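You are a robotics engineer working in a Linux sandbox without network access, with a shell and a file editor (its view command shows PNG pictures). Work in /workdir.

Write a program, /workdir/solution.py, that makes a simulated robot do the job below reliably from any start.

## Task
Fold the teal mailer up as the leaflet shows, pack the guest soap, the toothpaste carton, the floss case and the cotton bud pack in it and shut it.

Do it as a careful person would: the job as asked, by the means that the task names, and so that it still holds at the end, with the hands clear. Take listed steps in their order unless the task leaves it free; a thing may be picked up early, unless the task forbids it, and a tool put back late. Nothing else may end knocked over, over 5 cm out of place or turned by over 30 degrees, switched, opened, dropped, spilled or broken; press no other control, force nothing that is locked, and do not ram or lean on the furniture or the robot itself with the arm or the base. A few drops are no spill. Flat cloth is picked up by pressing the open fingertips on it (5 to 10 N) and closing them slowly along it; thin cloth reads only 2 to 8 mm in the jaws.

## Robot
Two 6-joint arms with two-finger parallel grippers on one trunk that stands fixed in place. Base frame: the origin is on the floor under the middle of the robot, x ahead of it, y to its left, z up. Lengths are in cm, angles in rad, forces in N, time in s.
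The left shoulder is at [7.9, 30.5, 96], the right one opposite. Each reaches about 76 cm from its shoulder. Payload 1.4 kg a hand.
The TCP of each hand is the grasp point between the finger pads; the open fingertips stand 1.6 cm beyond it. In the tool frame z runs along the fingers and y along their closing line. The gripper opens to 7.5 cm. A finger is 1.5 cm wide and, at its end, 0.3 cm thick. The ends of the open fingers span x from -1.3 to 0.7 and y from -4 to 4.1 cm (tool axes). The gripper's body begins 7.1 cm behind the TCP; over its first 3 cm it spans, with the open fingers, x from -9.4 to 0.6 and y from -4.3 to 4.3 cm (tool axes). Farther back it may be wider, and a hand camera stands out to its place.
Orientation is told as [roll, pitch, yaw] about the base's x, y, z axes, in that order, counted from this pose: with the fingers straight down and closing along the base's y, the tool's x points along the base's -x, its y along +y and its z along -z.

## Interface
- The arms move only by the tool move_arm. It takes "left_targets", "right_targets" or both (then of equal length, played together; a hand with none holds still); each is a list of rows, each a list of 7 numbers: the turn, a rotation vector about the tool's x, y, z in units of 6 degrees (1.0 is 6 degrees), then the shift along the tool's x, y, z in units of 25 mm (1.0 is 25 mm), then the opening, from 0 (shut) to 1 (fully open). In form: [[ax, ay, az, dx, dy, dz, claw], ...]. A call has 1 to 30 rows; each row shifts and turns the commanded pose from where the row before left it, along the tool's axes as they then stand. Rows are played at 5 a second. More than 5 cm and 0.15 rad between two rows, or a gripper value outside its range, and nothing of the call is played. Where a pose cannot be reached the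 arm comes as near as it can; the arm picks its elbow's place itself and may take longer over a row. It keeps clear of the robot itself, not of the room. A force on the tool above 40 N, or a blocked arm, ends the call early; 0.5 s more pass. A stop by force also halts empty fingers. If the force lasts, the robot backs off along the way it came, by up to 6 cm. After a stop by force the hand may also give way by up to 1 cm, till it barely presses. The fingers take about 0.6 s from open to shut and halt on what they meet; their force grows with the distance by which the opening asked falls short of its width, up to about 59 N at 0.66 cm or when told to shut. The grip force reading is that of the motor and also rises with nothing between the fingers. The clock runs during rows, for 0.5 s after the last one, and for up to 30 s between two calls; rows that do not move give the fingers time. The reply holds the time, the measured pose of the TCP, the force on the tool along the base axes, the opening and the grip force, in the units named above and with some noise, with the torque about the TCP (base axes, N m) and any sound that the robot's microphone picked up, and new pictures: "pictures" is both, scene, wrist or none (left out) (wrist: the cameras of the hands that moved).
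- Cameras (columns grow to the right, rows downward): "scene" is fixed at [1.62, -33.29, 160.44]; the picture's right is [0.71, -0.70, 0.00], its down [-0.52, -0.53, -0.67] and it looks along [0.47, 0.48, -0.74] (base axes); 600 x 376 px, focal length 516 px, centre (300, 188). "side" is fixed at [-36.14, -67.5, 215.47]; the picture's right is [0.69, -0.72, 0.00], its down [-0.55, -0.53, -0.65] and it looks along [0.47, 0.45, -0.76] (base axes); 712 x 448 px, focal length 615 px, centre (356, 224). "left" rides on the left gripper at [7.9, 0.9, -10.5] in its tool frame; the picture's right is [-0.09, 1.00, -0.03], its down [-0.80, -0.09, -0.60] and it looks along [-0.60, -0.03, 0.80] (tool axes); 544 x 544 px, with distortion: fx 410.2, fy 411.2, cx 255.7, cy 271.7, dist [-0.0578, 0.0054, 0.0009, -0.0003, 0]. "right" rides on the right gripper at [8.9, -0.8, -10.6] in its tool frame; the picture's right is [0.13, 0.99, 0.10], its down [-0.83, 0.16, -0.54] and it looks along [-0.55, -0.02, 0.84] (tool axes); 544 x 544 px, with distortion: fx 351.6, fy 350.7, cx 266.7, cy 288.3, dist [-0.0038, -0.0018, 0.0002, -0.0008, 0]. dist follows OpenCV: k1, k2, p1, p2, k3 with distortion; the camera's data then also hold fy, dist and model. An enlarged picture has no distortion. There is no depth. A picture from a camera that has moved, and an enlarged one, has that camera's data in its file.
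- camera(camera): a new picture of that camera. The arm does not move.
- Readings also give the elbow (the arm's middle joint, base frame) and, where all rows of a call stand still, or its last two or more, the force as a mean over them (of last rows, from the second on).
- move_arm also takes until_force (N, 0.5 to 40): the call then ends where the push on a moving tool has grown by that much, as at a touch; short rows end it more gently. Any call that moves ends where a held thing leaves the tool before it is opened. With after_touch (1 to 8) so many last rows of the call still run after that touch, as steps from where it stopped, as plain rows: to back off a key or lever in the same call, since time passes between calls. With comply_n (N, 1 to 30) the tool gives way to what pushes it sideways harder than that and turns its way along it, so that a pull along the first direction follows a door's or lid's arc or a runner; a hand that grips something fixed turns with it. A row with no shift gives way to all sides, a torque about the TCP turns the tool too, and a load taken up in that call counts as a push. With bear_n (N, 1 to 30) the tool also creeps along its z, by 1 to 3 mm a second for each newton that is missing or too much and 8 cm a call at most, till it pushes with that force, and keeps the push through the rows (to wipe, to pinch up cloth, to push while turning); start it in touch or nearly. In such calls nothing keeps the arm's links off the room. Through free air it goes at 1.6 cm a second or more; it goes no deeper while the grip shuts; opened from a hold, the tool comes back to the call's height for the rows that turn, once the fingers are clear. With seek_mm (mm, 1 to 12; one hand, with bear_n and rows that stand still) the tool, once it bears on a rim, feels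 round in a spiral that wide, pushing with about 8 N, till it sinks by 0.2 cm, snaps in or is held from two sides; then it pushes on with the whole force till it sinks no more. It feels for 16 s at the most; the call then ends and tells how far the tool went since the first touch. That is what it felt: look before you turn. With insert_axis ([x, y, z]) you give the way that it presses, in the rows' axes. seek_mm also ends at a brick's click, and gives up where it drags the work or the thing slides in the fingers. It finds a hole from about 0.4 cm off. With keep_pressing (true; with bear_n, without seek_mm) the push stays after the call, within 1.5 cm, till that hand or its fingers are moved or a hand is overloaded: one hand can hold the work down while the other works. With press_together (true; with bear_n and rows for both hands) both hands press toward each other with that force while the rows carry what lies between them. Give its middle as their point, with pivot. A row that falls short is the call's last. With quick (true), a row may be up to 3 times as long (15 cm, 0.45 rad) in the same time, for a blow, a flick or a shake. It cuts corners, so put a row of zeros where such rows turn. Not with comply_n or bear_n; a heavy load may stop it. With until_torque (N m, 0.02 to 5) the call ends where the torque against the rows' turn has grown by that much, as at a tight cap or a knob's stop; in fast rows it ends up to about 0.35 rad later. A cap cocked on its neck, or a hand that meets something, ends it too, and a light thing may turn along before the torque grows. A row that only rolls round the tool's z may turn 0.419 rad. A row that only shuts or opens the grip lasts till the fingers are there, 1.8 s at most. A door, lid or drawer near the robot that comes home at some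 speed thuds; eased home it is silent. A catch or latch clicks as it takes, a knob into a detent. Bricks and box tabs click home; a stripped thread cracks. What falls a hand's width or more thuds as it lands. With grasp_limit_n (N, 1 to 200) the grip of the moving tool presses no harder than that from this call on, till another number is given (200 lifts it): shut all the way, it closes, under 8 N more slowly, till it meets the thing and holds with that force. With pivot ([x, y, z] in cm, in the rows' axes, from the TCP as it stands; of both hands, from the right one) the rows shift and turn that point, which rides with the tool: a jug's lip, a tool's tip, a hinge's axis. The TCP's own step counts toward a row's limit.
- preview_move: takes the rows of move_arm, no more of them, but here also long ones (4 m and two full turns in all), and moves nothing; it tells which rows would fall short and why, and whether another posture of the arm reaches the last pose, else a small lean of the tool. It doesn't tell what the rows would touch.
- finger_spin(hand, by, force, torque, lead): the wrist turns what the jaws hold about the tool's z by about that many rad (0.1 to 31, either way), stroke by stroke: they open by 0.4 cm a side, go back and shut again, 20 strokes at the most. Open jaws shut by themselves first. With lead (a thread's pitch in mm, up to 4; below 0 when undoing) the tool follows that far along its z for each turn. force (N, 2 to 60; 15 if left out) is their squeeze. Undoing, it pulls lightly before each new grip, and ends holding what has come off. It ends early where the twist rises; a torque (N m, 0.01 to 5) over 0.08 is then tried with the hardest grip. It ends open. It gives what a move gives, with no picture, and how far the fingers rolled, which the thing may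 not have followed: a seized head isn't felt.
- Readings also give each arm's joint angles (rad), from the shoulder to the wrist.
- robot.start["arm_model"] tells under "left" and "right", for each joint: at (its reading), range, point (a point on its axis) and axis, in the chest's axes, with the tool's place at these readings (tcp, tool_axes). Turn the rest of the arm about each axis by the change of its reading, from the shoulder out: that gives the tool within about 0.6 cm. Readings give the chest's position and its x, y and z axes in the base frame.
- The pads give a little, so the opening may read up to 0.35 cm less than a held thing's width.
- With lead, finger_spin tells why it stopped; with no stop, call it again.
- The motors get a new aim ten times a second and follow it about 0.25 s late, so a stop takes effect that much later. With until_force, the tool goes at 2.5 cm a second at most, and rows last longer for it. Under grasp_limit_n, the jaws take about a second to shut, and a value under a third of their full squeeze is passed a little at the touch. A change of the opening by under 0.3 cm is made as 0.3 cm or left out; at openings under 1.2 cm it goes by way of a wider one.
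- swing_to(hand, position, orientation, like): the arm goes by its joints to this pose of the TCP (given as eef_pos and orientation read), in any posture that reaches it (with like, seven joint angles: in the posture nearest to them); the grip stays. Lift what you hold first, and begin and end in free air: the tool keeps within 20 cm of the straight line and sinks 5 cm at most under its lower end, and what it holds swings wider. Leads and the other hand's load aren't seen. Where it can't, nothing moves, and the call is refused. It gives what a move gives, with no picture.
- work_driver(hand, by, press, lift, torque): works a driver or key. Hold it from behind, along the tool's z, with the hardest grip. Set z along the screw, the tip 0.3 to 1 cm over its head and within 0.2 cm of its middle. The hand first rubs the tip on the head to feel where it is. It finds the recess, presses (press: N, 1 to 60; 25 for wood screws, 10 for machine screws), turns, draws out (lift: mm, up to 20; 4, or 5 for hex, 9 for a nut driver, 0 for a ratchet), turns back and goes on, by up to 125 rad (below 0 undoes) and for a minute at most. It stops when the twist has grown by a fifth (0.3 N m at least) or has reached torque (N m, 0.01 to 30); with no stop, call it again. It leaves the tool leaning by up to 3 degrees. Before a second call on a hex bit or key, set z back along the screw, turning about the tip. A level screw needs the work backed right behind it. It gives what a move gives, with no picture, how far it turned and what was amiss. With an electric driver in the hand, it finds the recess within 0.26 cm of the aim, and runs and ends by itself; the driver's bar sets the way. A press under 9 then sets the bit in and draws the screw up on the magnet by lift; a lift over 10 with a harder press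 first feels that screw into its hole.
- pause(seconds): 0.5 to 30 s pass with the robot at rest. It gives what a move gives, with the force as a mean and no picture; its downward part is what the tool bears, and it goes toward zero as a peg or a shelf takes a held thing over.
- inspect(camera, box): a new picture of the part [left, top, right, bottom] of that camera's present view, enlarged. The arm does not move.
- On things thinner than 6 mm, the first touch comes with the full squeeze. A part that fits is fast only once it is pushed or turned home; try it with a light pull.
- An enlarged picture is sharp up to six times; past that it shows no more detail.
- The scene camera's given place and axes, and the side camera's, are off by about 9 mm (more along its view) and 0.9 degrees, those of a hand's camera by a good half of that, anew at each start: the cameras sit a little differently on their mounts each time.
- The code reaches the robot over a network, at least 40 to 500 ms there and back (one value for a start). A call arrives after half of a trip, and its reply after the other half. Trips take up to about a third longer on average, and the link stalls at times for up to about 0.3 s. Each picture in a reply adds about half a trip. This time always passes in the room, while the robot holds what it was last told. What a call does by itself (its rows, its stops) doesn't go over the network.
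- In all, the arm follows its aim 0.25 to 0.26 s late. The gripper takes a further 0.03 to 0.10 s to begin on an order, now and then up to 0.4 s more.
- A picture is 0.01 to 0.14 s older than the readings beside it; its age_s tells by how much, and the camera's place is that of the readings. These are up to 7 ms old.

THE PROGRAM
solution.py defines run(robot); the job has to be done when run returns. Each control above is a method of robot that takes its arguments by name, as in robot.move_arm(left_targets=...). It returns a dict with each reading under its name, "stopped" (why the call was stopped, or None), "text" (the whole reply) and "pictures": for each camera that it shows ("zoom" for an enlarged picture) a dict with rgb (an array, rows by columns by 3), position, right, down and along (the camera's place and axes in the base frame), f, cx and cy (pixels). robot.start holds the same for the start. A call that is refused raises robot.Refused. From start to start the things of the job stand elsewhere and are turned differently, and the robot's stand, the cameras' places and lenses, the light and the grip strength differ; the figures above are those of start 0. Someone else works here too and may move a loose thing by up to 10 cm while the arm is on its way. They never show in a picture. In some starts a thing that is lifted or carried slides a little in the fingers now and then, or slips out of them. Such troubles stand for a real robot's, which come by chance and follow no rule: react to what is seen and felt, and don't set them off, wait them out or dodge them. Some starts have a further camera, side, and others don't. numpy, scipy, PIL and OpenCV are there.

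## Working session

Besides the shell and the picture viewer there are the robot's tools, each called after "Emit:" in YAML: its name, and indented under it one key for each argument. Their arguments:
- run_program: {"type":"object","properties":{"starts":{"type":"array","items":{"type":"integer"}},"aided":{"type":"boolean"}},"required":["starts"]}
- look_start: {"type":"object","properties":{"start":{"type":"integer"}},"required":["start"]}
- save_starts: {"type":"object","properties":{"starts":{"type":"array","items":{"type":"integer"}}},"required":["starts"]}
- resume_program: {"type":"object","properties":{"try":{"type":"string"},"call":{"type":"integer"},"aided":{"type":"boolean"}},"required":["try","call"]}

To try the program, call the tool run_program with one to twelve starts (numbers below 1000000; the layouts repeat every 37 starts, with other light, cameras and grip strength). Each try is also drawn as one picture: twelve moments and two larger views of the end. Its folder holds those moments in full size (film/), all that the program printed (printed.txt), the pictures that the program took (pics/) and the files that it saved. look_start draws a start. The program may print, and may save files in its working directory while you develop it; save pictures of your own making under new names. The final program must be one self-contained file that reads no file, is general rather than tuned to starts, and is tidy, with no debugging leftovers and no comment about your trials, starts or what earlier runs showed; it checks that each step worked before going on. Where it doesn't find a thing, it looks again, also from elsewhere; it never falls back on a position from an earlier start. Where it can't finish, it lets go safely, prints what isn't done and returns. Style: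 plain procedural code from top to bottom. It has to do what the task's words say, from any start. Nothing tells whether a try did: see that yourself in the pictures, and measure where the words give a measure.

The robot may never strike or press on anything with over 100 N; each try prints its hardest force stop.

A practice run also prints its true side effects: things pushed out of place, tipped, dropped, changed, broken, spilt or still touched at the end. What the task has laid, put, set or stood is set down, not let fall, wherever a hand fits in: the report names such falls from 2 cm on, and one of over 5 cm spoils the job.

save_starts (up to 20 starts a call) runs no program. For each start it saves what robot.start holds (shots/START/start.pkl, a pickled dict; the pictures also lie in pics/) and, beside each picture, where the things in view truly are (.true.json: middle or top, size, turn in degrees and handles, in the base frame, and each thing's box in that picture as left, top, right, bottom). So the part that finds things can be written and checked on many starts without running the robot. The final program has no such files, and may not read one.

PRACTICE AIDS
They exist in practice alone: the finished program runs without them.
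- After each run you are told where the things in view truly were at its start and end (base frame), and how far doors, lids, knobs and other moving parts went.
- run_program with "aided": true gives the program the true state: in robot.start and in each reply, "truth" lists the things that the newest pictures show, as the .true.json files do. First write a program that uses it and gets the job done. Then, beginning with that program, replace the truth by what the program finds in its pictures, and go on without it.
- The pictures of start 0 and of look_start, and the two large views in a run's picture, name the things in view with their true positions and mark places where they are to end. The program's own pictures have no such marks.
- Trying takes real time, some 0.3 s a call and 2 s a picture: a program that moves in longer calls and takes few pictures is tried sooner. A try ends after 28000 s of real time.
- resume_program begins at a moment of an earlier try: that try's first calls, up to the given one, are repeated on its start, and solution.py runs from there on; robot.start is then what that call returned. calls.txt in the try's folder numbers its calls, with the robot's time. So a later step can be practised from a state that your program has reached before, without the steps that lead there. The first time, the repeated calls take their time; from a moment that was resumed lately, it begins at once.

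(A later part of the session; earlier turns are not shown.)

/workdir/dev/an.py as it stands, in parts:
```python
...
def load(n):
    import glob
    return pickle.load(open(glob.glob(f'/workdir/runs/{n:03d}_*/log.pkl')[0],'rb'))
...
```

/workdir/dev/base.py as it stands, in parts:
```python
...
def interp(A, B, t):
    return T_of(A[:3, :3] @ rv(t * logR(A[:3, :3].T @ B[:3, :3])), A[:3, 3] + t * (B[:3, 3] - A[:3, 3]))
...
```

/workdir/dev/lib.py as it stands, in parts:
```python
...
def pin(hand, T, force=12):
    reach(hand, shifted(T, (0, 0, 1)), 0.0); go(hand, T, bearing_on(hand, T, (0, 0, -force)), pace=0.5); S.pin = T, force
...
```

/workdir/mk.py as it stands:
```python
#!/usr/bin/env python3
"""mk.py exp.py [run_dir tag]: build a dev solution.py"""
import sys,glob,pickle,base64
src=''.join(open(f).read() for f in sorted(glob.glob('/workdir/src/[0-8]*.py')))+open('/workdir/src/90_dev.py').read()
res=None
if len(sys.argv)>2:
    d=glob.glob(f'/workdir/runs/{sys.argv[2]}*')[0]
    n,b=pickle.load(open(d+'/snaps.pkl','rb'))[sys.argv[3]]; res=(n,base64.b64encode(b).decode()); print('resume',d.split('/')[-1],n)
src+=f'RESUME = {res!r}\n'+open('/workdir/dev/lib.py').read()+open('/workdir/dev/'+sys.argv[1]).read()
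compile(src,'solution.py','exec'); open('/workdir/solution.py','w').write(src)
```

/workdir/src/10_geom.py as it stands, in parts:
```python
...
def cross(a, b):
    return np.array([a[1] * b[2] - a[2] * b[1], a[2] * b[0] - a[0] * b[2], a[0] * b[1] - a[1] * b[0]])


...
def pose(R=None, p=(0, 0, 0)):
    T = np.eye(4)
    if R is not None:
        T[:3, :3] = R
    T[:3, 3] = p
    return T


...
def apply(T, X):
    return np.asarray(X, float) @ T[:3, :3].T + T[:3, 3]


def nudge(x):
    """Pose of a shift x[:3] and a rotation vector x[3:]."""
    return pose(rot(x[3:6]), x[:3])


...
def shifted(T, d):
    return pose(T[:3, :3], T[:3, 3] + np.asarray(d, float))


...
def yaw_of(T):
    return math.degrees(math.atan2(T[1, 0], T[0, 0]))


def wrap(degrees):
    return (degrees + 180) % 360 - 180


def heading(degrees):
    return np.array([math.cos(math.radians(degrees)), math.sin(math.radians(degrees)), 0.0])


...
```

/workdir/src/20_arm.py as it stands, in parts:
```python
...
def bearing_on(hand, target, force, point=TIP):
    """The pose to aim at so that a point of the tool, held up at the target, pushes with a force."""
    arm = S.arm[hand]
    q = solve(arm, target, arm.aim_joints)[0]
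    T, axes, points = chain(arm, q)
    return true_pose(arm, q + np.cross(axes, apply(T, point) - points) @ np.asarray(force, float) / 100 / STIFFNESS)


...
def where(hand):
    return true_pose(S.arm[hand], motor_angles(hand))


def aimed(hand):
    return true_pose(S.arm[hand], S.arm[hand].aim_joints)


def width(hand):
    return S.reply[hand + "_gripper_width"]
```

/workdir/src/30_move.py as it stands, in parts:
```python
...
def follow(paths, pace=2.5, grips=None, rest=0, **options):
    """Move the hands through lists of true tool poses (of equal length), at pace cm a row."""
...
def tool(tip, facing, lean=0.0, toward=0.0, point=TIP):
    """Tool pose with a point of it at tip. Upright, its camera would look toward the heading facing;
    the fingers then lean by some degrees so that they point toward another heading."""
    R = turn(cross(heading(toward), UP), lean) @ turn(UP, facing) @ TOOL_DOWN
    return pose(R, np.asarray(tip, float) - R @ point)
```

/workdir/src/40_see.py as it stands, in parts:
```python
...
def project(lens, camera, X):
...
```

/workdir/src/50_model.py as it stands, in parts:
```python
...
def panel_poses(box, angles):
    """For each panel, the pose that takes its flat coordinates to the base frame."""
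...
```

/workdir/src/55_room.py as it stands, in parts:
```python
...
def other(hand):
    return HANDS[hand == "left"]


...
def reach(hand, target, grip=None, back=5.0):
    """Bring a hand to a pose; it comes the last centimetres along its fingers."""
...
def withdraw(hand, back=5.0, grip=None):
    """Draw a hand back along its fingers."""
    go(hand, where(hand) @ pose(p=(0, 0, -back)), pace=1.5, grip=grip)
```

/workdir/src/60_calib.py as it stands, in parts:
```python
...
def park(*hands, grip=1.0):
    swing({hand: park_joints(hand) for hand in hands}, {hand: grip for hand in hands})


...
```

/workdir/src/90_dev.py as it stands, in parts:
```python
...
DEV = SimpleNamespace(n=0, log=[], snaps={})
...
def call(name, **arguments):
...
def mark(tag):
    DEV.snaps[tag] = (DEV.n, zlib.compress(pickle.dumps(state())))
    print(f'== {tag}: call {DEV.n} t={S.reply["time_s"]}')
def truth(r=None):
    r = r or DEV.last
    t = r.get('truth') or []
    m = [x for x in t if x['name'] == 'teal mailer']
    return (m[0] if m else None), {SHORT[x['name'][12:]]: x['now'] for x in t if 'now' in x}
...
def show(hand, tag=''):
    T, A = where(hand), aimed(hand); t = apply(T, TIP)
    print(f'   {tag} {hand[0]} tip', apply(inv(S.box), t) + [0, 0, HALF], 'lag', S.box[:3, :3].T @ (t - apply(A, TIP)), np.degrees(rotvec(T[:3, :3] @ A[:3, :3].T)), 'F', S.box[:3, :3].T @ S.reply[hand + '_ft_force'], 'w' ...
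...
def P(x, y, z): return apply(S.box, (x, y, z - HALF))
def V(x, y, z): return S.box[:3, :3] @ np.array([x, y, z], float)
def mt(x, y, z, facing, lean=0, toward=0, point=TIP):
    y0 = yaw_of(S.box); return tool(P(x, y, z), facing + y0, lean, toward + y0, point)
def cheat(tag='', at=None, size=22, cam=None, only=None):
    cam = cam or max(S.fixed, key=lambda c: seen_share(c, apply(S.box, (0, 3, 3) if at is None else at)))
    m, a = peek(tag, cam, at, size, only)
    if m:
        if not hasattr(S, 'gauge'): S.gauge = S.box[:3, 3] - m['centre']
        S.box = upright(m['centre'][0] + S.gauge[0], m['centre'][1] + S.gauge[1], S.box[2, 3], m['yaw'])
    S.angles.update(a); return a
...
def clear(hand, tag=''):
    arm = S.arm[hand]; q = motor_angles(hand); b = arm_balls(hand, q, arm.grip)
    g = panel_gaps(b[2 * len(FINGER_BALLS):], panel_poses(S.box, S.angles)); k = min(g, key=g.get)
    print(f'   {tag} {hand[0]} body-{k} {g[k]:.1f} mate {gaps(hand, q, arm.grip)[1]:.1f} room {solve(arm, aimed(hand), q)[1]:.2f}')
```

```bash
cd /workdir && cat src/90_dev.py dev/lib.py dev/x7.py dev/x6.py dev/pics.py dev/trace.py; ls pics start0/pics shots/0 shots/0/pics; ls runs/018_start12
```

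```text
# ---------------------------------------------------------------- dev harness
import pickle, base64, zlib, traceback, os
np.set_printoptions(precision=2, suppress=True, linewidth=200)
DEV = SimpleNamespace(n=0, log=[], snaps={})
SHORT = {'front wall': 'front', 'back wall': 'back', 'tuck flap': 'flap', 'lid': 'lid'}
for _s in ('left ', 'right '):
    SHORT.update({_s + a: _s + b for a, b in (('front ear', 'front ear'), ('back ear', 'back ear'), ('outer wall', 'outer'), ('wall top', 'rim'), ('inner wall', 'inner'), ('lid wing', 'wing'))})
def _slim(o):
    if isinstance(o, dict): return {k: (np.zeros(v.shape, np.uint8) if k == 'rgb' else _slim(v)) for k, v in o.items()}
    if isinstance(o, SimpleNamespace): return SimpleNamespace(**_slim(vars(o)))
    if isinstance(o, list): return [_slim(v) for v in o]
    return o
def state(): return _slim({k: v for k, v in vars(S).items() if k != 'robot'})
def call(name, **arguments):
    DEV.n += 1
    reply = getattr(S.robot, name)(**arguments)
    if "left_eef_pos" in reply:
        S.reply = reply
        if reply['stopped'] or any('reach' in k for k in reply): print('  !!', DEV.n, reply['stopped'], [str(reply[k])[:200] for k in reply if 'reach' in k])
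        extra = [f'{k}: {reply[k]}' for k in reply if any(w in k for w in ('sound', 'hear', 'microphone'))]
        if extra: print('  ~~', DEV.n, extra)
    e = dict(n=DEV.n, name=name, reply=reply if not reply.get('pictures') else dict(reply), last={k: v for k, v in S.reply.items() if k != 'pictures'}, aim={h: a.aim_joints for h, a in S.arm.items()})
    if reply.get('pictures'):
        e['state'] = {k: v for k, v in state().items() if k != 'reply'}
        e['reply']['pictures'] = {c: dict(p, rgb=None, png=cv2.imencode('.png', p['rgb'])[1]) for c, p in reply['pictures'].items()}
    DEV.log.append(e); DEV.last = reply
    return reply
def mark(tag):
    DEV.snaps[tag] = (DEV.n, zlib.compress(pickle.dumps(state())))
    print(f'== {tag}: call {DEV.n} t={S.reply["time_s"]}')
def truth(r=None):
    r = r or DEV.last
    t = r.get('truth') or []
    m = [x for x in t if x['name'] == 'teal mailer']
    return (m[0] if m else None), {SHORT[x['name'][12:]]: x['now'] for x in t if 'now' in x}
def peek(tag='', cam='scene', at=None, size=26, only=None):
    if cam in S.fixed:
        fx = S.fixed[cam]; p = fx.picture; H, W = p['rgb'].shape[:2]
        c = apply(S.box, (0, 3, 3) if at is None else at)
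        u = project(p, fx.pose, c); r = p['f'] * size / np.linalg.norm(c - fx.pose[:3, 3])
        box = [int(max(0, u[0] - r)), int(max(0, u[1] - r * H / W)), int(min(W, u[0] + r)), int(min(H, u[1] + r * H / W))]
        r = call('inspect', camera=cam, box=box)
    else: r = call('camera', camera=cam)
    m, a = truth(r); DEV.log[-1]['tag'] = tag
    print(f'[{DEV.n}] {tag}', m and (m['centre'], m['yaw'], m['tilt']), {k: v for k, v in a.items() if abs(v) > 1.5 or k in (only or ())})
    return m, a
def show(hand, tag=''):
    T, A = where(hand), aimed(hand); t = apply(T, TIP)
    print(f'   {tag} {hand[0]} tip', apply(inv(S.box), t) + [0, 0, HALF], 'lag', S.box[:3, :3].T @ (t - apply(A, TIP)), np.degrees(rotvec(T[:3, :3] @ A[:3, :3].T)), 'F', S.box[:3, :3].T @ S.reply[hand + '_ft_force'], 'w', width(hand))
def run(robot):
    try:
        if RESUME:
            DEV.n = RESUME[0]; vars(S).update(pickle.loads(zlib.decompress(base64.b64decode(RESUME[1])))); S.robot = robot
            if 'left_eef_pos' in robot.start: S.reply = robot.start
            DEV.last = robot.start
            if not hasattr(S, 'angles'): S.angles = {}
        main(robot)
    except Exception:
        print(traceback.format_exc()[-1500:])
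    finally:
        pickle.dump(DEV.log, open('log.pkl', 'wb')); pickle.dump(DEV.snaps, open('snaps.pkl', 'wb'))
def P(x, y, z): return apply(S.box, (x, y, z - HALF))
def V(x, y, z): return S.box[:3, :3] @ np.array([x, y, z], float)
def mt(x, y, z, facing, lean=0, toward=0, point=TIP):
    y0 = yaw_of(S.box); return tool(P(x, y, z), facing + y0, lean, toward + y0, point)
def cheat(tag='', at=None, size=22, cam=None, only=None):
    cam = cam or max(S.fixed, key=lambda c: seen_share(c, apply(S.box, (0, 3, 3) if at is None else at)))
    m, a = peek(tag, cam, at, size, only)
    if m:
        if not hasattr(S, 'gauge'): S.gauge = S.box[:3, 3] - m['centre']
        S.box = upright(m['centre'][0] + S.gauge[0], m['centre'][1] + S.gauge[1], S.box[2, 3], m['yaw'])
    S.angles.update(a); return a
def seen_share(c, X):
    b = np.vstack([arm_balls(h, S.arm[h].aim_joints, S.arm[h].grip) for h in HANDS]); e = S.fixed[c].pose[:3, 3]
    pts = X + np.array([(i, j, 0) for i in (-8, 0, 8) for j in (-8, 0, 8)]); d = pts - e; d /= np.linalg.norm(d, axis=1)[:, None]
    v = b[:, :3] - e; t = v @ d.T
    return (np.sqrt(np.maximum((v * v).sum(1)[:, None] - t * t, 0)) > b[:, 3:]).all(0).sum()
def clear(hand, tag=''):
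    arm = S.arm[hand]; q = motor_angles(hand); b = arm_balls(hand, q, arm.grip)
    g = panel_gaps(b[2 * len(FINGER_BALLS):], panel_poses(S.box, S.angles)); k = min(g, key=g.get)
    print(f'   {tag} {hand[0]} body-{k} {g[k]:.1f} mate {gaps(hand, q, arm.grip)[1]:.1f} room {solve(arm, aimed(hand), q)[1]:.2f}')
def settle(goals, rounds=3, mask=(1, 1, 0), close=0.15):
    for _ in range(rounds):
        misses = {hand: (apply(T, TIP) - apply(where(hand), TIP)) * mask for hand, T in goals.items()}
        if max(np.linalg.norm(m) for m in misses.values()) < close: return
        follow({hand: [shifted(aimed(hand), m * min(1, 2 / (np.linalg.norm(m) + 1e-9)))] for hand, m in misses.items()}, pace=0.6, rest=1)
def drag(target, force=3.5):
    turn_by = wrap(yaw_of(target) - yaw_of(S.box)); pivot = np.array([0, 2, 0.0]); a, b = apply(S.box, pivot), apply(target, pivot)
    def poses(t):
        c = a + t * (b - a) + (0, 0, HALF + 0.25); h = 90 + turn_by * (t - 0.5)
        return {hand: tool(c + 9.3 * S.arm[hand].side * heading(h), -30 * S.arm[hand].side, 20, -50 * S.arm[hand].side) for hand in HANDS}
    for hand, T in poses(0).items(): reach(hand, shifted(T, (0, 0, 1)), 0.0)
    follow({h: [T, bearing_on(h, T, (0, 0, -force))] for h, T in poses(0).items()}, pace=0.4)
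    start = {h: apply(where(h), TIP) - apply(poses(0)[h], TIP) for h in HANDS}
    follow({h: [bearing_on(h, poses(t)[h], force * (0.4 * unit(poses(t)[h][:3, 3] - poses(t - 0.1)[h][:3, 3]) - UP)) for t in np.linspace(0.1, 1, 8)] for h in HANDS}, pace=0.6, rest=2)
    settle({h: shifted(T, start[h]) for h, T in poses(1).items()})
    S.box = target
    follow({h: [bearing_on(h, where(h), (0, 0, -force)), shifted(where(h), (0, 0, 0.3)), shifted(where(h), (0, 0, 5))] for h in HANDS}, pace=0.8)
def pin(hand, T, force=12):
    reach(hand, shifted(T, (0, 0, 1)), 0.0); go(hand, T, bearing_on(hand, T, (0, 0, -force)), pace=0.5); S.pin = T, force
def unpin(hand):
    T = where(hand); go(hand, T, shifted(T, (0, 0, 1)), pace=0.6); withdraw(hand, 4)
def frame(name, along):
    p = PANELS[name]; side = np.cross(UP, p.way); L = ((p.outline - p.crease[:2]) @ p.way[:2]).max()
    return p.crease + along * np.abs(side), p.way, L, abs(np.ptp(p.outline @ side[:2]))
def lift(hand, name, along, facing, N, top, L=None, root=None):
    c, w, L0, _ = frame(name, along); L = L or L0
    if root is not None: c = c - w * root; L = L + root
    F = lambda d, z: mt(*(c + (d + 0.2) * w + z * UP), facing)
    W, h = V(*w), other(hand); T, f = S.pin
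    reach(hand, F(L + 1.2, 0.8), 0.0); go(hand, bearing_on(hand, F(L + 1.2, 0), -2 * UP), bearing_on(hand, F(L, 0), -2 * UP - 1.5 * W), pace=0.3)
    show(hand, 'touch'); d0 = (apply(inv(S.box), apply(where(hand), TIP)) - c) @ w - 0.2; L = d0
    follow({hand: [bearing_on(hand, F(L, 0), -2 * UP - N * W)], h: [bearing_on(h, T, -f * UP + 0.5 * N * W)]}, pace=0.4); show(hand, 'pushed')
    A = np.radians(np.r_[2, 5, np.linspace(10, top, 6)]); n = lambda a: N * np.interp(a, np.radians([15, 45]), [1, 0.4])
    follow({hand: [bearing_on(hand, F(L * math.cos(a), L * math.sin(a)), -n(a) * W + min(0.25 * N, 25 * a) * UP) for a in A], h: [bearing_on(h, T, -f * UP + 0.5 * n(a) * W) for a in A]}, pace=0.25)
    show(hand, 'up'); clear(hand); cheat(name + ' lifted', c, 16)
    A = np.radians(np.linspace(top, top / 2, 3))
    follow({hand: [F(L * math.cos(a), L * math.sin(a)) for a in A] + [F(L + 1, L * math.sin(A[-1]))], h: [bearing_on(h, T, -f * UP)]}, pace=0.8)
    return cheat(name + ' free', c, 16)
def fold(hand, name, along, facing, end, wait=0, L=None, ff=1.0):
    c, w, L0, length = frame(name, along); L = L or L0; W = V(*w); a0 = math.radians(S.angles.get(name, 20)); r = L - 1.3
    F = lambda d, z: mt(*(c + d * w + z * UP), facing)
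    z0 = max(0.4, L * math.sin(a0) - 1.4); path = [F(L + 1, z0), F(L * math.cos(a0) + 0.3, z0)]
    go(hand, *path, pace=0.8); path = []; push = ff * 0.25 * length
    for a in np.linspace(a0, math.radians(80), 7)[1:]:
        path.append(bearing_on(hand, F(L * math.cos(a) + 0.4, z0 + 0.65 * L * (math.sin(a) - math.sin(a0))), -0.6 * push * W))
    def on(a, share=1):
        s, k = math.sin(a), math.cos(a)
        return bearing_on(hand, F(r * k + 0.35 * s, HALF + r * s - 0.15 * k), share * push * (k * UP - s * W))
    go(hand, *path, *[on(a, min(1, a / 2.6)) for a in np.radians(np.linspace(90, end, 7))], pace=0.5, rest=2)
    if wait: call('pause', seconds=wait)
    show(hand, 'over'); clear(hand); cheat(name + ' over', c, 16)
    go(hand, *[on(a, 0) for a in np.radians(np.linspace(end, 60, 7))], F(L + 0.5, 4.5), pace=1)
    return cheat(name + ' free', c, 16)
def main(robot):
    cheat('start')
    for k in range(2):
        drag(upright(41, 7, S.box[2, 3], 180)); cheat('dragged')
    mark('A')
    park('right')
    pin('left', mt(0, 13.5, 0.6, 150, 40, 100), 16); show('left')
    lift('right', 'flap', 0, 180, 10, 45)
    fold('right', 'flap', 0, 180, 140)
    show('left'); mark('flap')
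def main(robot):
    begin(robot); park(*HANDS); find_blank(); survey(10); mark('cal')
    print(S.box[:3, 3], yaw_of(S.box)); peek('cal')
    fx = S.fixed['scene']; d = fx.pose[:3, 3] - (40, 0, 90); hd = math.degrees(math.atan2(d[1], d[0])); print(hd, d)
    for k, (f, g) in enumerate(((0, 0), (90, 0), (180, 0), (0, 1))):
        for hand in HANDS:
            q, room = posture(hand, tool((38, 0, 84), hd + f))
            if room > 0: break
        else: continue
        swing({hand: q}, {hand: g}, rest=3); peek(f'{f} {g}', at=apply(inv(S.box), (38, 0, 96)), size=24); park(hand)
import sys,glob,pickle,cv2,numpy as np
sys.path.insert(0,'/workdir')
from mont import mont
d=sorted(glob.glob(f'/workdir/runs/{sys.argv[1]}*'))[-1]; L=pickle.load(open(d+'/log.pkl','rb'))
cols=int(sys.argv[2]) if len(sys.argv)>2 else 4; sc=float(sys.argv[3]) if len(sys.argv)>3 else 0.7
sel=[int(a) for a in sys.argv[4:]]
ims=[];lab=[]
for e in L:
    for c,p in (e['reply'].get('pictures') or {}).items():
        if len(sel)==2 and not sel[0]<=e['n']<=sel[1]: continue
        if len(sel) not in(0,2) and e['n'] not in sel: continue
        if not sel and 'tag' not in e: continue
        im=cv2.imdecode(p['png'],1)[...,::-1].astype(np.float32); im=np.clip(im*min(2.2,215/np.percentile(im,98)),0,255).astype(np.uint8)
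        ims.append(np.ascontiguousarray(im)); lab.append(f"{e['n']} {e.get('tag',c)}")
mont(ims,'/workdir/m.png',cols,sc,lab)
import sys,glob,pickle,numpy as np
exec(''.join(open(f).read() for f in sorted(glob.glob('/workdir/src/[0-8]*.py'))))
np.set_printoptions(precision=2,suppress=True,linewidth=200)
d=sorted(glob.glob(f'/workdir/runs/{sys.argv[1]}*'))[-1]; L=pickle.load(open(d+'/log.pkl','rb'))
h=sys.argv[2]; a,b=int(sys.argv[3]),int(sys.argv[4])
sts=[e for e in L if 'state' in e]
for e in L:
    if not a<=e['n']<=b or e['name']!='move_arm': continue
    st=([x for x in sts if x['n']<=e['n']] or sts)[-1 if any(x['n']<=e['n'] for x in sts) else 0]['state']; arm=st['arm'][h]; r=e['last']; B=st['box']
    q=solve_chain(arm,read_pose(r,h),np.array(r[h+'_joint angles'])[JOINTS])[0]
    T,A=true_pose(arm,q),true_pose(arm,e['aim'][h]); t=apply(T,TIP)
    print(e['n'],r['time_s'],'tip',apply(inv(B),t)+[0,0,HALF],'lag',B[:3,:3].T@(t-apply(A,TIP)),'F',B[:3,:3].T@r[h+'_ft_force'],'w',r[h+'_gripper_width'],'dq',np.degrees(q-e['aim'][h]))
pics:

shots/0:
pics
start.pkl

shots/0/pics:
000_left.json
000_left.png
000_left.true.json
000_right.json
000_right.png
000_right.true.json
000_scene.json
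000_scene.png
000_scene.true.json
000_side.json
000_side.png
000_side.true.json

start0/pics:
000_left.json
000_left.png
000_right.json
000_right.png
000_scene.json
000_scene.png
000_side.json
000_side.png
calls.txt
film
film.png
log.pkl
pics
printed.txt
snaps.pkl
solution.py
```

View /workdir/m2.png

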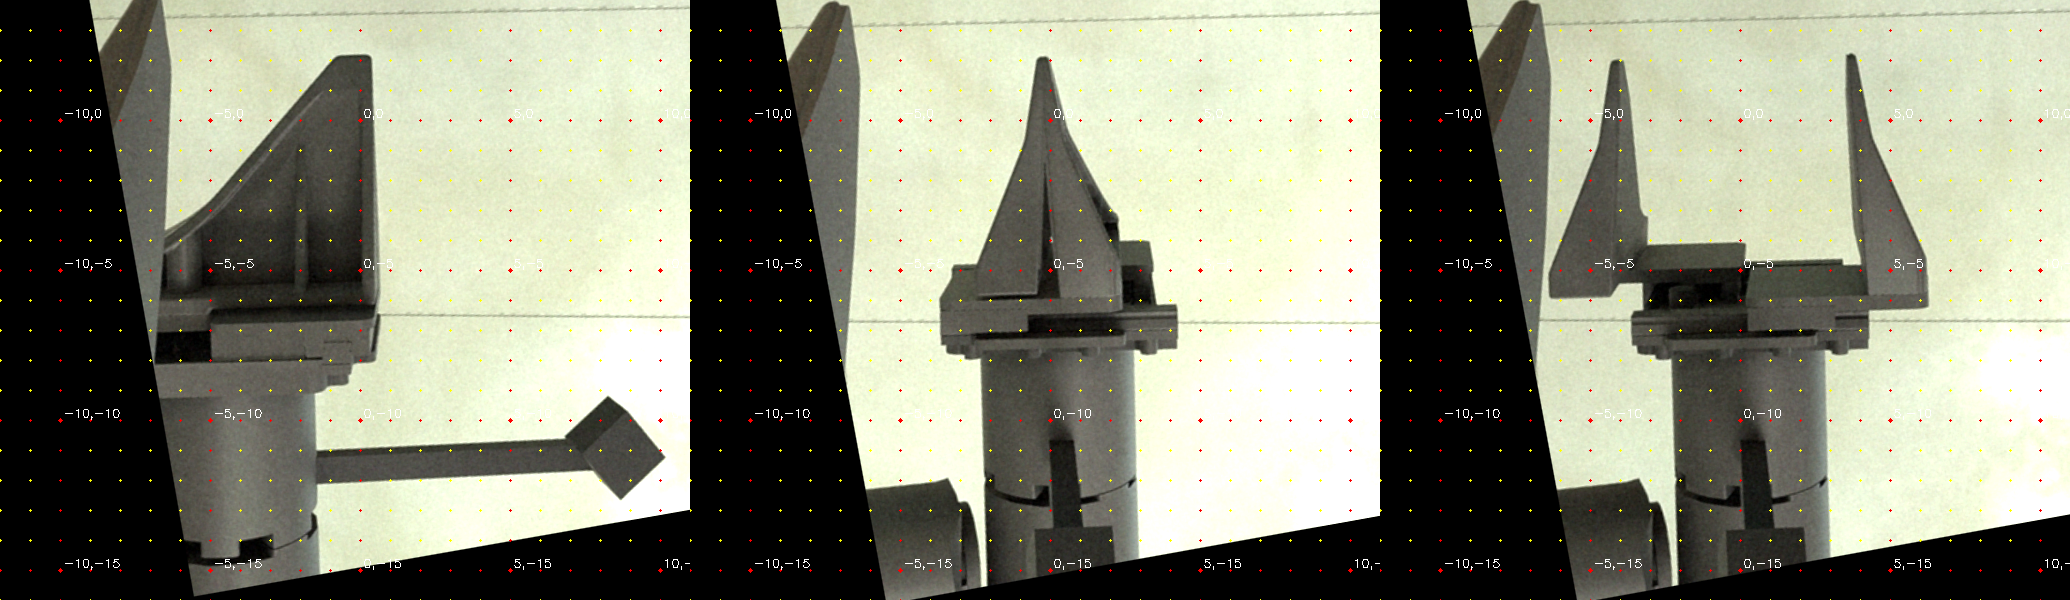

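View /workdir/runs/018_start12/film.png

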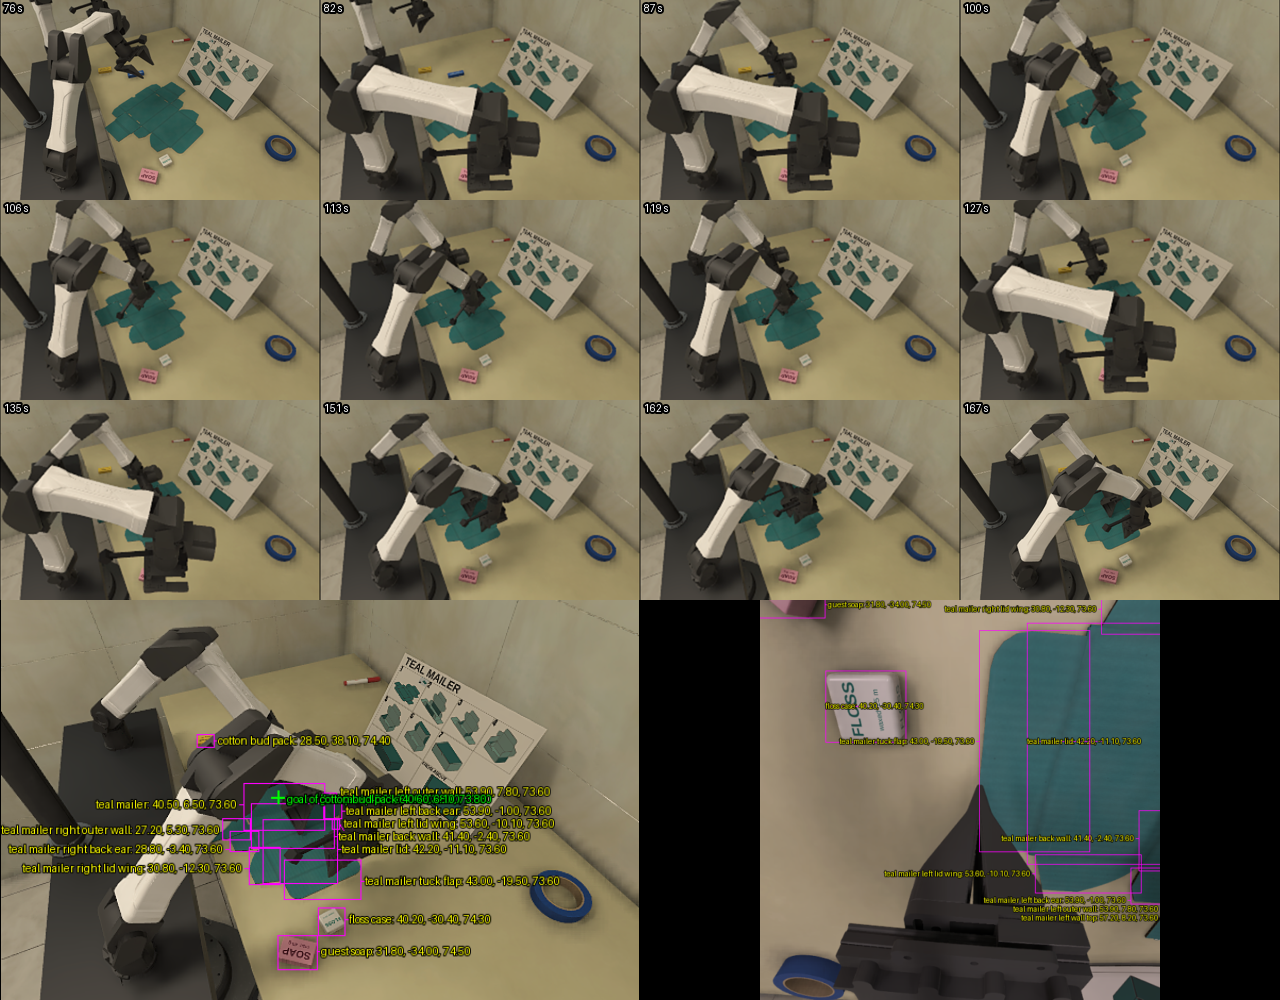

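```bash
cd /workdir && cat runs/018_start12/printed.txt; python3 -c "
import json;d=json.load(open('shots/0/pics/000_scene.true.json'));
for x in d: print(str(x)[:600])" | head -40
```

```text
[46] start ([43.4, -0.2, 73.6], -156.0, 0) {}
[57] dragged ([40.8, 5.6, 73.6], -171.0, 0) {}
[68] dragged ([40.5, 6.6, 73.6], -174.0, 0) {}
== A: call 68 t=122.3
    l tip [-0.03 12.99  0.34] lag [-3.9   6.08  7.35] [-13.66  -7.84  -1.25] F [ 1.81 -0.99 16.7 ] w 0.0
   touch r tip [ 0.13 29.77  0.14] lag [0.01 1.32 0.55] [-2.62 -0.45 -0.13] F [0.87 1.62 2.4 ] w 0.0
   pushed r tip [ 0.17 28.93  0.16] lag [0.01 4.43 0.17] [-9.21 -1.21  0.01] F [-0.38  7.88  3.3 ] w 0.0
   up r tip [ 0.03 25.85  4.6 ] lag [ 0.25  0.09 -0.41] [0.31 0.61 0.2 ] F [-0.81 -0.02 -1.8 ] w 0.0
    r body-flap 12.3 mate 12.1 room 0.69
[78] flap lifted ([40.5, 6.5, 73.6], -174.0, 0) {}
[80] flap free ([40.5, 6.5, 73.6], -174.0, 0) {}
   over r tip [ 0.2  19.25  2.46] lag [0.19 0.17 0.11] [-0.    0.04  0.07] F [ 0.45  0.46 -0.3 ] w 0.0
    r body-lid 10.3 mate 5.8 room 0.72
[84] flap over ([40.5, 6.5, 73.6], -174.0, 0) {}
[86] flap free ([40.5, 6.5, 73.6], -174.0, 0) {}
    l tip [-0.06 12.96  0.34] lag [-3.91  6.15  7.35] [-13.91  -7.57  -0.93] F [ 0.67 -2.28 16.3 ] w 0.0
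== flap: call 86 t=167.3
time_s
things
```

```bash
cd /workdir && cat > dev/x8.py <<'EOF'
def scoop(hand, p, toward, lean, facing):
    """pose with the lower finger's outer tip corner at mailer point p"""
    R = mt(0, 0, 0, facing, lean, toward)[:3, :3]; s = -np.sign(R[:, 1] @ V(*heading(toward)))
    point = np.array([-0.08, s * 3.97, 1.6])
    return mt(*p, facing, lean, toward, point), point
def trylift(hand, c, w, L, facing, lean, N, top, down=2.0):
    c, w = np.array(c, float), np.array(w, float); toward = math.degrees(math.atan2(-w[1], -w[0])); W = V(*w); h = other(hand); T, f = S.pin
    point = scoop(hand, c, toward, lean, facing)[1]
    F = lambda d, z, force=(0, 0, 0): bearing_on(hand, scoop(hand, c + (d + 0.2) * w + z * UP, toward, lean, facing)[0], force, point)
    tip = lambda: apply(inv(S.box), apply(where(hand), point)) + [0, 0, HALF]
    reach(hand, F(L + 1.2, 0.8), 1.0, 2); go(hand, F(L + 1.2, 0, -down * UP), F(L, 0, -down * UP - 2.0 * W), pace=0.3, rest=1); t0 = tip()
    follow({hand: [F(L, 0, -down * UP - N * W)], h: [bearing_on(h, T, -f * UP + 0.5 * N * W)]}, pace=0.4); t1 = tip()
    M = (t1 - c) @ w - 0.2; A = np.radians(np.linspace(0, top, 6)[1:]); up = 22 / L
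    follow({hand: [F(M, t1[2], -N * W)] + [F(M * math.cos(a), t1[2] + M * math.sin(a), -N * W + up * min(1, a / 0.15) * UP) for a in A]}, pace=0.2, rest=1); t2 = tip()
    print(f'lean {lean} N {N}', t0, t1, t2, S.box[:3, :3].T @ S.reply[hand + '_ft_force'])
    cheat('up', c, 14)
    follow({hand: [F(M, t1[2] + 0.2, -N * W * 0.6), F(L + 1.2, 0.5), F(L + 2, 2)], h: [bearing_on(h, T, -f * UP)]}, pace=0.8)
def main(robot):
    cheat('start'); park('left')
    pin('right', mt(0, 1, 0.45, 210, 40, -90), 16); show('right')
    for lean, N in ((30, 5), (30, 8), (15, 8), (45, 8), (5, 8), (30, 11)):
        trylift('left', (3, -5.9, 0), (0, -1, 0), 6.1, 180, lean, N, 12)
    cheat('end')
EOF
./mk.py x8.py 018 A
```

```text
resume 018_start12 68
```

Emit:
resume_program:
  try: "018_start12"
  call: 68
  aided: true

```text
start 12: the program ran to its end; ended at 229 s after 48 calls; force stops 0; side effects: kit box is still touched; picture: runs/019_start12/film.png
truly, at the start (base frame, cm): teal mailer middle [43.4, -0.2, 73.6], turned -156.0 degrees; guest soap middle [31.8, -34.0, 74.5], turned 145.0 degrees; teal mailer inside top [43.6, -0.6, 73.8], turned -156.0 degrees; toothpaste carton middle [44.9, 27.2, 74.5], turned 177.0 degrees; floss case middle [40.2, -30.4, 74.3], turned -172.0 degrees; cotton bud pack middle [28.5, 38.1, 74.4], turned 172.0 degrees; teal mailer right front ear middle [28.3, 2.8, 73.6], turned to -0.0 degrees (shut 90.0, open 0.0); teal mailer front wall middle [39.8, 8.0, 73.6], turned to 0.0 degrees (shut 90.0, open 0.0); teal mailer right back ear middle [35.4, -13.3, 73.6], turned to 0.0 degrees (shut 90.0, open 0.0); teal mailer right wall top middle [28.0, -6.9, 73.6], turned to 0.0 degrees (shut 90.0, open 0.0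); teal mailer right outer wall middle [31.1, -5.6, 73.6], turned to -0.0 degrees (shut 90.0, open 0.0); teal mailer right inner wall middle [25.0, -8.3, 73.6], turned to 0.0 degrees (shut 90.0, open 0.0); teal mailer right lid wing middle [40.1, -21.1, 73.6], turned to 0.0 degrees (shut 90.0, open 0.0); teal mailer back wall middle [47.0, -8.4, 73.6], turned to -0.0 degrees (shut 90.0, open 0.0); teal mailer left front ear middle [51.4, 13.0, 73.6], turned to -0.0 degrees (shut 90.0, open 0.0); teal mailer lid middle [50.5, -16.4, 73.6], turned to -0.0 degrees (shut 90.0, open 0.0)
truly, at the end (base frame, cm): teal mailer middle [40.5, 6.4, 73.6], turned -174.0 degrees; guest soap middle [31.8, -34.0, 74.5], turned 145.0 degrees; teal mailer inside top [40.6, 6.0, 73.8], turned -174.0 degrees; toothpaste carton middle [44.9, 27.2, 74.5], turned 177.0 degrees; floss case middle [40.2, -30.4, 74.3], turned -172.0 degrees; cotton bud pack middle [28.5, 38.1, 74.4], turned 172.0 degrees; teal mailer front wall middle [39.6, 15.3, 73.6], turned to 0.0 degrees (shut 90.0, open 0.0); teal mailer back wall middle [41.5, -2.5, 73.6], turned to 0.0 degrees (shut 90.0, open 0.0); teal mailer right front ear middle [27.1, 13.8, 73.6], turned to 0.0 degrees (shut 90.0, open 0.0); teal mailer left outer wall middle [53.9, 7.8, 73.6], turned to 0.0 degrees (shut 90.0, open 0.0); teal mailer right outer wall middle [27.2, 5.0, 73.6], turned to 0.0 degrees (shut 90.0, open 0.0); teal mailer left back ear middle [54.0, -1.1, 73.6], turned to 0.0 degrees (shut 90.0, open 0.0); teal mailer right back ear middle [28.9, -3.7, 73.6], turned to 0.0 degrees (shut 90.0, open 0.0); teal mailer lid middle [42.4, -11.3, 73.6], turned to -0.0 degrees (shut 90.0, open 0.0); teal mailer left front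 ear middle [52.2, 16.5, 73.6], turned to 0.0 degrees (shut 90.0, open 0.0); teal mailer left wall top middle [57.2, 8.2, 73.6], turned to -0.0 degrees (shut 90.0, open 0.0)
truly, parts that move: teal mailer right front ear turns from 90 (shut) to 0 (open) degrees: -0 at the start, -0 to -0 on the way, 0 at the end; teal mailer front wall turns from 90 (shut) to 0 (open) degrees: 0 at the start, 0 to 13 on the way, 0 at the end; teal mailer right back ear turns from 90 (shut) to 0 (open) degrees: 0 at the start, 0 to 0 on the way, 0 at the end; teal mailer right wall top turns from 90 (shut) to 0 (open) degrees: 0 at the start, 0 to 0 on the way, -0 at the end; teal mailer right outer wall turns from 90 (shut) to 0 (open) degrees: -0 at the start, -0 to -0 on the way, 0 at the end; teal mailer right inner wall turns from 90 (shut) to 0 (open) degrees: 0 at the start, 0 to 0 on the way, 0 at the end; teal mailer right lid wing turns from 90 (shut) to 0 (open) degrees: 0 at the start, 0 to 0 on the way, 0 at the end; teal mailer back wall turns from 90 (shut) to 0 (open) degrees: -0 at the start, -0 to -0 on the way, 0 at the end
[69] start ([40.5, 6.6, 73.6], -174.0, 0) {}
    r tip [0.16 1.29 0.37] lag [-3.3  -4.64  6.74] [13.28 -3.49  0.43] F [-0.17  0.32 15.9 ] w 0.0
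lean 30 N 5 [  2.8  -12.28   0.22] [  2.83 -12.2    0.24] [ 2.78 -9.63  2.71] [-0.82 -0.12  0.1 ]
[79] up ([40.5, 6.6, 73.6], -174.0, 0) {}
lean 30 N 8 [  2.75 -12.29   0.22] [  2.79 -12.14   0.24] [ 3.07 -8.55  3.11] [-0.26 -0.58 -0.3 ]
[86] up ([40.5, 6.6, 73.6], -174.0, 0) {}
lean 15 N 8 [  3.13 -12.27   0.17] [  3.18 -12.09   0.19] [  3.18 -11.96   1.32] [-1.04 -7.94 -2.2 ]
[93] up ([40.5, 6.6, 73.6], -174.0, 0) {'front': 10.4}
lean 45 N 8 [  2.64 -12.32   0.2 ] [  2.86 -12.19   0.26] [  3.29 -11.96   1.61] [ 1.47 -8.   -1.2 ]
[100] up ([40.5, 6.6, 73.6], -174.0, 0) {'front': 11.1}
lean 5 N 8 [  3.05 -12.44   0.14] [  3.11 -12.02   0.14] [  3.1  -11.93   1.22] [ 0.23 -8.37 -2.6 ]
[107] up ([40.5, 6.6, 73.6], -174.0, 0) {'front': 11.0}
lean 30 N 11 [  2.78 -12.21   0.23] [  2.82 -11.95   0.28] [  2.89 -11.75   1.54] [ -0.5  -11.41  -2.  ]
[114] up ([40.5, 6.5, 73.6], -174.0, 0) {'front': 13.0}
[116] end ([40.5, 6.4, 73.6], -174.0, 0) {}
```

```bash
cd /workdir && cat > dev/lib.py <<'EOF'
def settle(goals, rounds=3, mask=(1, 1, 0), close=0.15):
    for _ in range(rounds):
        misses = {hand: (apply(T, TIP) - apply(where(hand), TIP)) * mask for hand, T in goals.items()}
        if max(np.linalg.norm(m) for m in misses.values()) < close: return
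        follow({hand: [shifted(aimed(hand), m * min(1, 2 / (np.linalg.norm(m) + 1e-9)))] for hand, m in misses.items()}, pace=0.6, rest=1)
def pin(hand, T, force=12):
    reach(hand, shifted(T, (0, 0, 1)), 0.0); go(hand, T, bearing_on(hand, T, (0, 0, -force)), pace=0.6); S.pin = T, force
def unpin(hand, back=4):
    T = where(hand); go(hand, T, shifted(T, (0, 0, 0.7)), pace=1.0); withdraw(hand, back)
def flat_on(hand, p, toward, lean, point=TIP):
    """flat side toward the mailer heading"""
    t = toward + yaw_of(S.box); X = P(*p); d = X - S.arm[hand].points[0]; b = math.degrees(math.atan2(d[1], d[0]))
    return tool(X, t + 90 * np.sign(wrap(b - t)), lean, t, point)
def lift_edge(hand, c, w, L, N, up, top, lean=15, fade=0.4):
    c, w = np.array(c, float), np.array(w, float); toward = math.degrees(math.atan2(-w[1], -w[0])); W = V(*w); h = other(hand); T, f = S.pin
    R = flat_on(hand, c + L * w, toward, lean)[:3, :3]; point = np.array([-0.08, np.sign(R[:, 1] @ W) * 3.97, 1.6])
    F = lambda d, z, force=(0, 0, 0): bearing_on(hand, pose(R, P(*(c + (d + 0.2) * w + z * UP)) - R @ point), force, point)
    tip = lambda: apply(inv(S.box), apply(where(hand), point)) + [0, 0, HALF]
    reach(hand, F(L + 1.2, 0.8), 1.0, 2); go(hand, F(L + 1.2, 0, -2 * UP), F(L, 0, -2 * UP - 2.0 * W), pace=0.3, rest=1); t0 = tip()
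    L = (t0 - c) @ w - 0.2
    follow({hand: [F(L, 0, -2 * UP - N * W)], h: [bearing_on(h, T, -f * UP + 0.4 * N * W)]}, pace=0.5); t1 = tip()
    A = np.radians(np.r_[0, 2, 4, np.linspace(8, top, 6)]); n = lambda a: N * np.interp(a, np.radians([10, 45]), [1, fade])
    def on(a):
        s, k = math.sin(a), math.cos(a); u = up * min(1, a / 0.12)
        return F(L * k, 0.15 + L * s, -n(a) * (k * W + s * UP) + u * (k * UP - s * W))
    follow({hand: [on(a) for a in A], h: [bearing_on(h, T, -f * UP + 0.4 * (n(a) * math.cos(a) + up * math.sin(a)) * W) for a in A]}, pace=0.25, rest=1); t2 = tip()
    print(f' lift', t0, t1, t2, S.box[:3, :3].T @ S.reply[hand + '_ft_force']); cheat('up', c, 16)
    A = np.radians(np.linspace(top, 0.45 * top, 3))
    follow({hand: [F(L * math.cos(a), 0.15 + L * math.sin(a), -W) for a in A[1:]] + [F(L + 1.5, L * math.sin(A[-1]))], h: [bearing_on(h, T, -f * UP)]}, pace=0.8)
    return cheat('free', c, 16)
def crease(name):
    p = PANELS[name]; T = panel_poses(S.box, S.angles)[p.parent]
    return apply(T, p.crease), T[:3, :3] @ p.way, T[:3, 2], T[:3, :3] @ np.abs(np.cross(UP, p.way))
def behind(name, along, r, a, gap=0.35):
    c, w, n, e = crease(name); s, k = math.sin(math.radians(a)), math.cos(math.radians(a)); m = k * n - s * w
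    return c + along * e + r * (k * w + s * n) - gap * m, m
def with_tip(R, X, point=TIP): return pose(R, X - R @ point)
def force(hand): return S.box[:3, :3].T @ S.reply[hand + '_ft_force']
EOF
cat > dev/x9.py <<'EOF'
def main(robot):
    cheat('start'); park('left')
    F, B = 'left', 'right'
    pin(B, mt(1, 2.5, 0.45, 210, 40, -90), 16)
    a = lift_edge(F, (3, -5.9, 0), (0, -1, 0), 6.1, 11, 3.6, 38)
    a0 = a['front']; R = flat_on(F, (3, -10, 0), 90, 48)[:3, :3]; r = 4.4
    go(F, with_tip(R, P(3, -15, 3)), grip=0.0); go(F, with_tip(R, P(3, -13, 0.7)), with_tip(R, P(3, -11.6, 0.7)), pace=0.8)
    def on(a, M=22):
        X, m = behind('front', 3, r, a); return bearing_on(F, with_tip(R, X), m * M / r)
    go(F, on(a0 + 5, 5), on(a0 + 15, 12), pace=0.5)
    last = a0 + 15
    for end in (60, 90, 120, 150):
        go(F, *[on(a) for a in np.linspace(last, end, 4)[1:]], pace=0.6, rest=2); last = end
        X, m = behind('front', 3, r, end); print(end, 'F', force(F), 'tip err', S.box[:3, :3].T @ (apply(where(F), TIP) - X)); cheat('over', (0, -5, 3), 16)
    call('pause', seconds=10); clear(F); cheat('held', (0, -5, 3), 16)
    go(F, on(130, 5), on(110, 0), on(90, 0), on(70, 0), pace=1.0); withdraw(F); cheat('free', (0, -5, 3), 16)
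    unpin(B); mark('front')
    park(B)
    pin(F, mt(1, -2, 0.45, 150, 25, 90), 12); clear(F)
    a = lift_edge(B, (2, 5.9, 0), (0, 1, 0), 23.1, 4.5, 1.1, 28, fade=0.6)
    mark('lid')
EOF
./mk.py x9.py 018 A
```

```text
resume 018_start12 68
```

Emit:
resume_program:
  try: "018_start12"
  call: 68
  aided: true

```text
start 12: the program ran to its end; ended at 219 s after 44 calls; force stops 0; side effects: kit box is still touched; picture: runs/020_start12/film.png
truly, at the start (base frame, cm): teal mailer middle [43.4, -0.2, 73.6], turned -156.0 degrees; guest soap middle [31.8, -34.0, 74.5], turned 145.0 degrees; teal mailer inside top [43.6, -0.6, 73.8], turned -156.0 degrees; toothpaste carton middle [44.9, 27.2, 74.5], turned 177.0 degrees; floss case middle [40.2, -30.4, 74.3], turned -172.0 degrees; cotton bud pack middle [28.5, 38.1, 74.4], turned 172.0 degrees; teal mailer right front ear middle [28.3, 2.8, 73.6], turned to -0.0 degrees (shut 90.0, open 0.0); teal mailer front wall middle [39.8, 8.0, 73.6], turned to 0.0 degrees (shut 90.0, open 0.0); teal mailer right back ear middle [35.4, -13.3, 73.6], turned to 0.0 degrees (shut 90.0, open 0.0); teal mailer right wall top middle [28.0, -6.9, 73.6], turned to 0.0 degrees (shut 90.0, open 0.0); teal mailer right outer wall middle [31.1, -5.6, 73.6], turned to -0.0 degrees (shut 90.0, open 0.0); teal mailer right inner wall middle [25.0, -8.3, 73.6], turned to 0.0 degrees (shut 90.0, open 0.0); teal mailer right lid wing middle [40.1, -21.1, 73.6], turned to 0.0 degrees (shut 90.0, open 0.0); teal mailer back wall middle [47.0, -8.4, 73.6], turned to -0.0 degrees (shut 90.0, open 0.0); teal mailer left front ear middle [51.4, 13.0, 73.6], turned to -0.0 degrees (shut 90.0, open 0.0); teal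 mailer lid middle [50.5, -16.4, 73.6], turned to -0.0 degrees (shut 90.0, open 0.0)
truly, at the end (base frame, cm): teal mailer middle [40.5, 6.3, 73.6], turned -174.0 degrees; guest soap middle [31.8, -34.0, 74.5], turned 145.0 degrees; teal mailer inside top [40.6, 5.9, 73.8], turned -174.0 degrees; toothpaste carton middle [44.9, 27.2, 74.5], turned 177.0 degrees; floss case middle [40.2, -30.4, 74.3], turned -172.0 degrees; cotton bud pack middle [28.5, 38.1, 74.4], turned 172.0 degrees; teal mailer front wall middle [39.6, 15.1, 73.7], turned to 0.4 degrees (shut 90.0, open 0.0); teal mailer tuck flap middle [43.4, -19.8, 73.7], turned to 0.9 degrees (shut 90.0, open 0.0); teal mailer lid middle [42.4, -11.4, 73.6], turned to -0.3 degrees (shut 90.0, open 0.0); teal mailer back wall middle [41.5, -2.7, 73.6], turned to 0.2 degrees (shut 90.0, open 0.0); teal mailer right outer wall middle [27.2, 4.8, 73.6], turned to 0.0 degrees (shut 90.0, open 0.0); teal mailer right front ear middle [27.1, 13.7, 73.7], turned to 0.0 degrees (shut 90.0, open 0.0); teal mailer left outer wall middle [53.9, 7.7, 73.6], turned to 0.0 degrees (shut 90.0, open 0.0); teal mailer left front ear middle [52.1, 16.4, 73.7], turned to 0.0 degrees (shut 90.0, open 0.0); teal mailer right lid wing middle [31.1, -12.7, 73.6], turned to -0.0 degrees (shut 90.0, open 0.0); teal mailer right wall top middle [23.9, 4.5, 73.6], turned to -0.0 degrees (shut 90.0, open 0.0)
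truly, parts that move: teal mailer right front ear turns from 90 (shut) to 0 (open) degrees: -0 at the start, -0 to -0 on the way, 0 at the end; teal mailer front wall turns from 90 (shut) to 0 (open) degrees: 0 at the start, 0 to 0.4 on the way, 0.4 at the end; teal mailer right back ear turns from 90 (shut) to 0 (open) degrees: 0 at the start, 0 to 0 on the way, 0 at the end; teal mailer right wall top turns from 90 (shut) to 0 (open) degrees: 0 at the start, 0 to 0 on the way, -0 at the end; teal mailer right outer wall turns from 90 (shut) to 0 (open) degrees: -0 at the start, -0 to -0 on the way, 0 at the end; teal mailer right inner wall turns from 90 (shut) to 0 (open) degrees: 0 at the start, 0 to 0 on the way, -0 at the end; teal mailer right lid wing turns from 90 (shut) to 0 (open) degrees: 0 at the start, 0 to 0 on the way, -0 at the end; teal mailer back wall turns from 90 (shut) to 0 (open) degrees: -0 at the start, -0 to 7.5 on the way, 0.2 at the end
[69] start ([40.5, 6.6, 73.6], -174.0, 0) {}
 lift [  2.74 -12.46   0.19] [  2.83 -11.99   0.22] [ 2.36 -7.68  4.41] [ 0.18 -0.22 -0.9 ]
[79] up ([40.6, 6.3, 73.6], -174.0, 0) {}
[81] free ([40.6, 6.3, 73.6], -174.0, 0) {}
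60 F [-1.19 -0.78 -0.8 ] tip err [0.16 1.28 1.39]
[86] over ([40.6, 6.3, 73.6], -174.0, 0) {}
90 F [-1.5   0.06 -1.9 ] tip err [0.12 1.11 0.82]
[88] over ([40.6, 6.3, 73.6], -174.0, 0) {}
120 F [0.74 0.32 0.2 ] tip err [0.2  0.49 0.04]
[90] over ([40.6, 6.3, 73.6], -174.0, 0) {}
150 F [ 1.06 -0.41  0.6 ] tip err [ 0.35 -0.35 -0.98]
[92] over ([40.6, 6.3, 73.6], -174.0, 0) {}
    l body-front 4.4 mate 8.0 room 0.74
[94] held ([40.6, 6.3, 73.6], -174.0, 0) {}
[97] free ([40.6, 6.3, 73.6], -174.0, 0) {}
== front: call 99 t=184.0
    l body-front 6.6 mate 46.8 room 1.07
 lift [ 2.02 29.15  0.16] [ 2.02 29.05  0.19] [ 2.28 24.75 10.47] [-0.46  0.45 -0.9 ]
[110] up ([40.5, 6.3, 73.6], -174.0, 0) {}
[112] free ([40.5, 6.3, 73.6], -174.0, 0) {}
== lid: call 112 t=219.2
```

```bash
cd /workdir && cat > dev/x10.py <<'EOF'
def close(hand, point, tag, r=45):
    arm = S.arm[hand]; u = project(arm.lens, arm.seat @ nudge(arm.error[16:]), point)
    rr = call('inspect', camera=hand, box=[int(u[0] - r), int(u[1] - r), int(u[0] + r), int(u[1] + r)]); DEV.log[-1]['tag'] = tag
    return truth(rr)[1]
def main(robot):
    cheat('start'); park('left')
    hand, h = 'left', 'right'
    pin(h, mt(1, 2.5, 0.45, 210, 40, -90), 16)
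    c, w, L, N, up, lean = np.array((3, -5.9, 0)), np.array((0, -1., 0)), 6.1, 11, 3.6, 15
    toward = 90; W = V(*w); T, f = S.pin
    R = flat_on(hand, c + L * w, toward, lean)[:3, :3]; point = np.array([-0.08, np.sign(R[:, 1] @ W) * 3.97, 1.6])
    F = lambda d, z, force=(0, 0, 0): bearing_on(hand, pose(R, P(*(c + (d + 0.2) * w + z * UP)) - R @ point), force, point)
    tip = lambda: apply(inv(S.box), apply(where(hand), point)) + [0, 0, HALF]
    def rep(tag): print(tag, tip(), force(hand), width(hand), close(hand, point, tag).get('front'))
    reach(hand, F(L + 1.2, 0.8), 1.0, 2); rep('free'); go(hand, F(L + 1.2, 0, -2 * UP), F(L, 0, -2 * UP - 2.0 * W), pace=0.3, rest=1); t0 = tip(); rep('touch')
    L = (t0 - c) @ w - 0.2
    follow({hand: [F(L, 0, -2 * UP - N * W)], h: [bearing_on(h, T, -f * UP + 0.4 * N * W)]}, pace=0.5); rep('push')
    for a in np.radians([0, 1, 2, 3, 4, 5.5, 7, 9, 12]):
        s, k = math.sin(a), math.cos(a); u = up * min(1, a / 0.12)
        go(hand, F(L * k, 0.15 + L * s, -N * (k * W + s * UP) + u * (k * UP - s * W)), pace=0.25); rep(f'{math.degrees(a):.0f}')
EOF
./mk.py x10.py 018 A
```

```text
resume 018_start12 68
```

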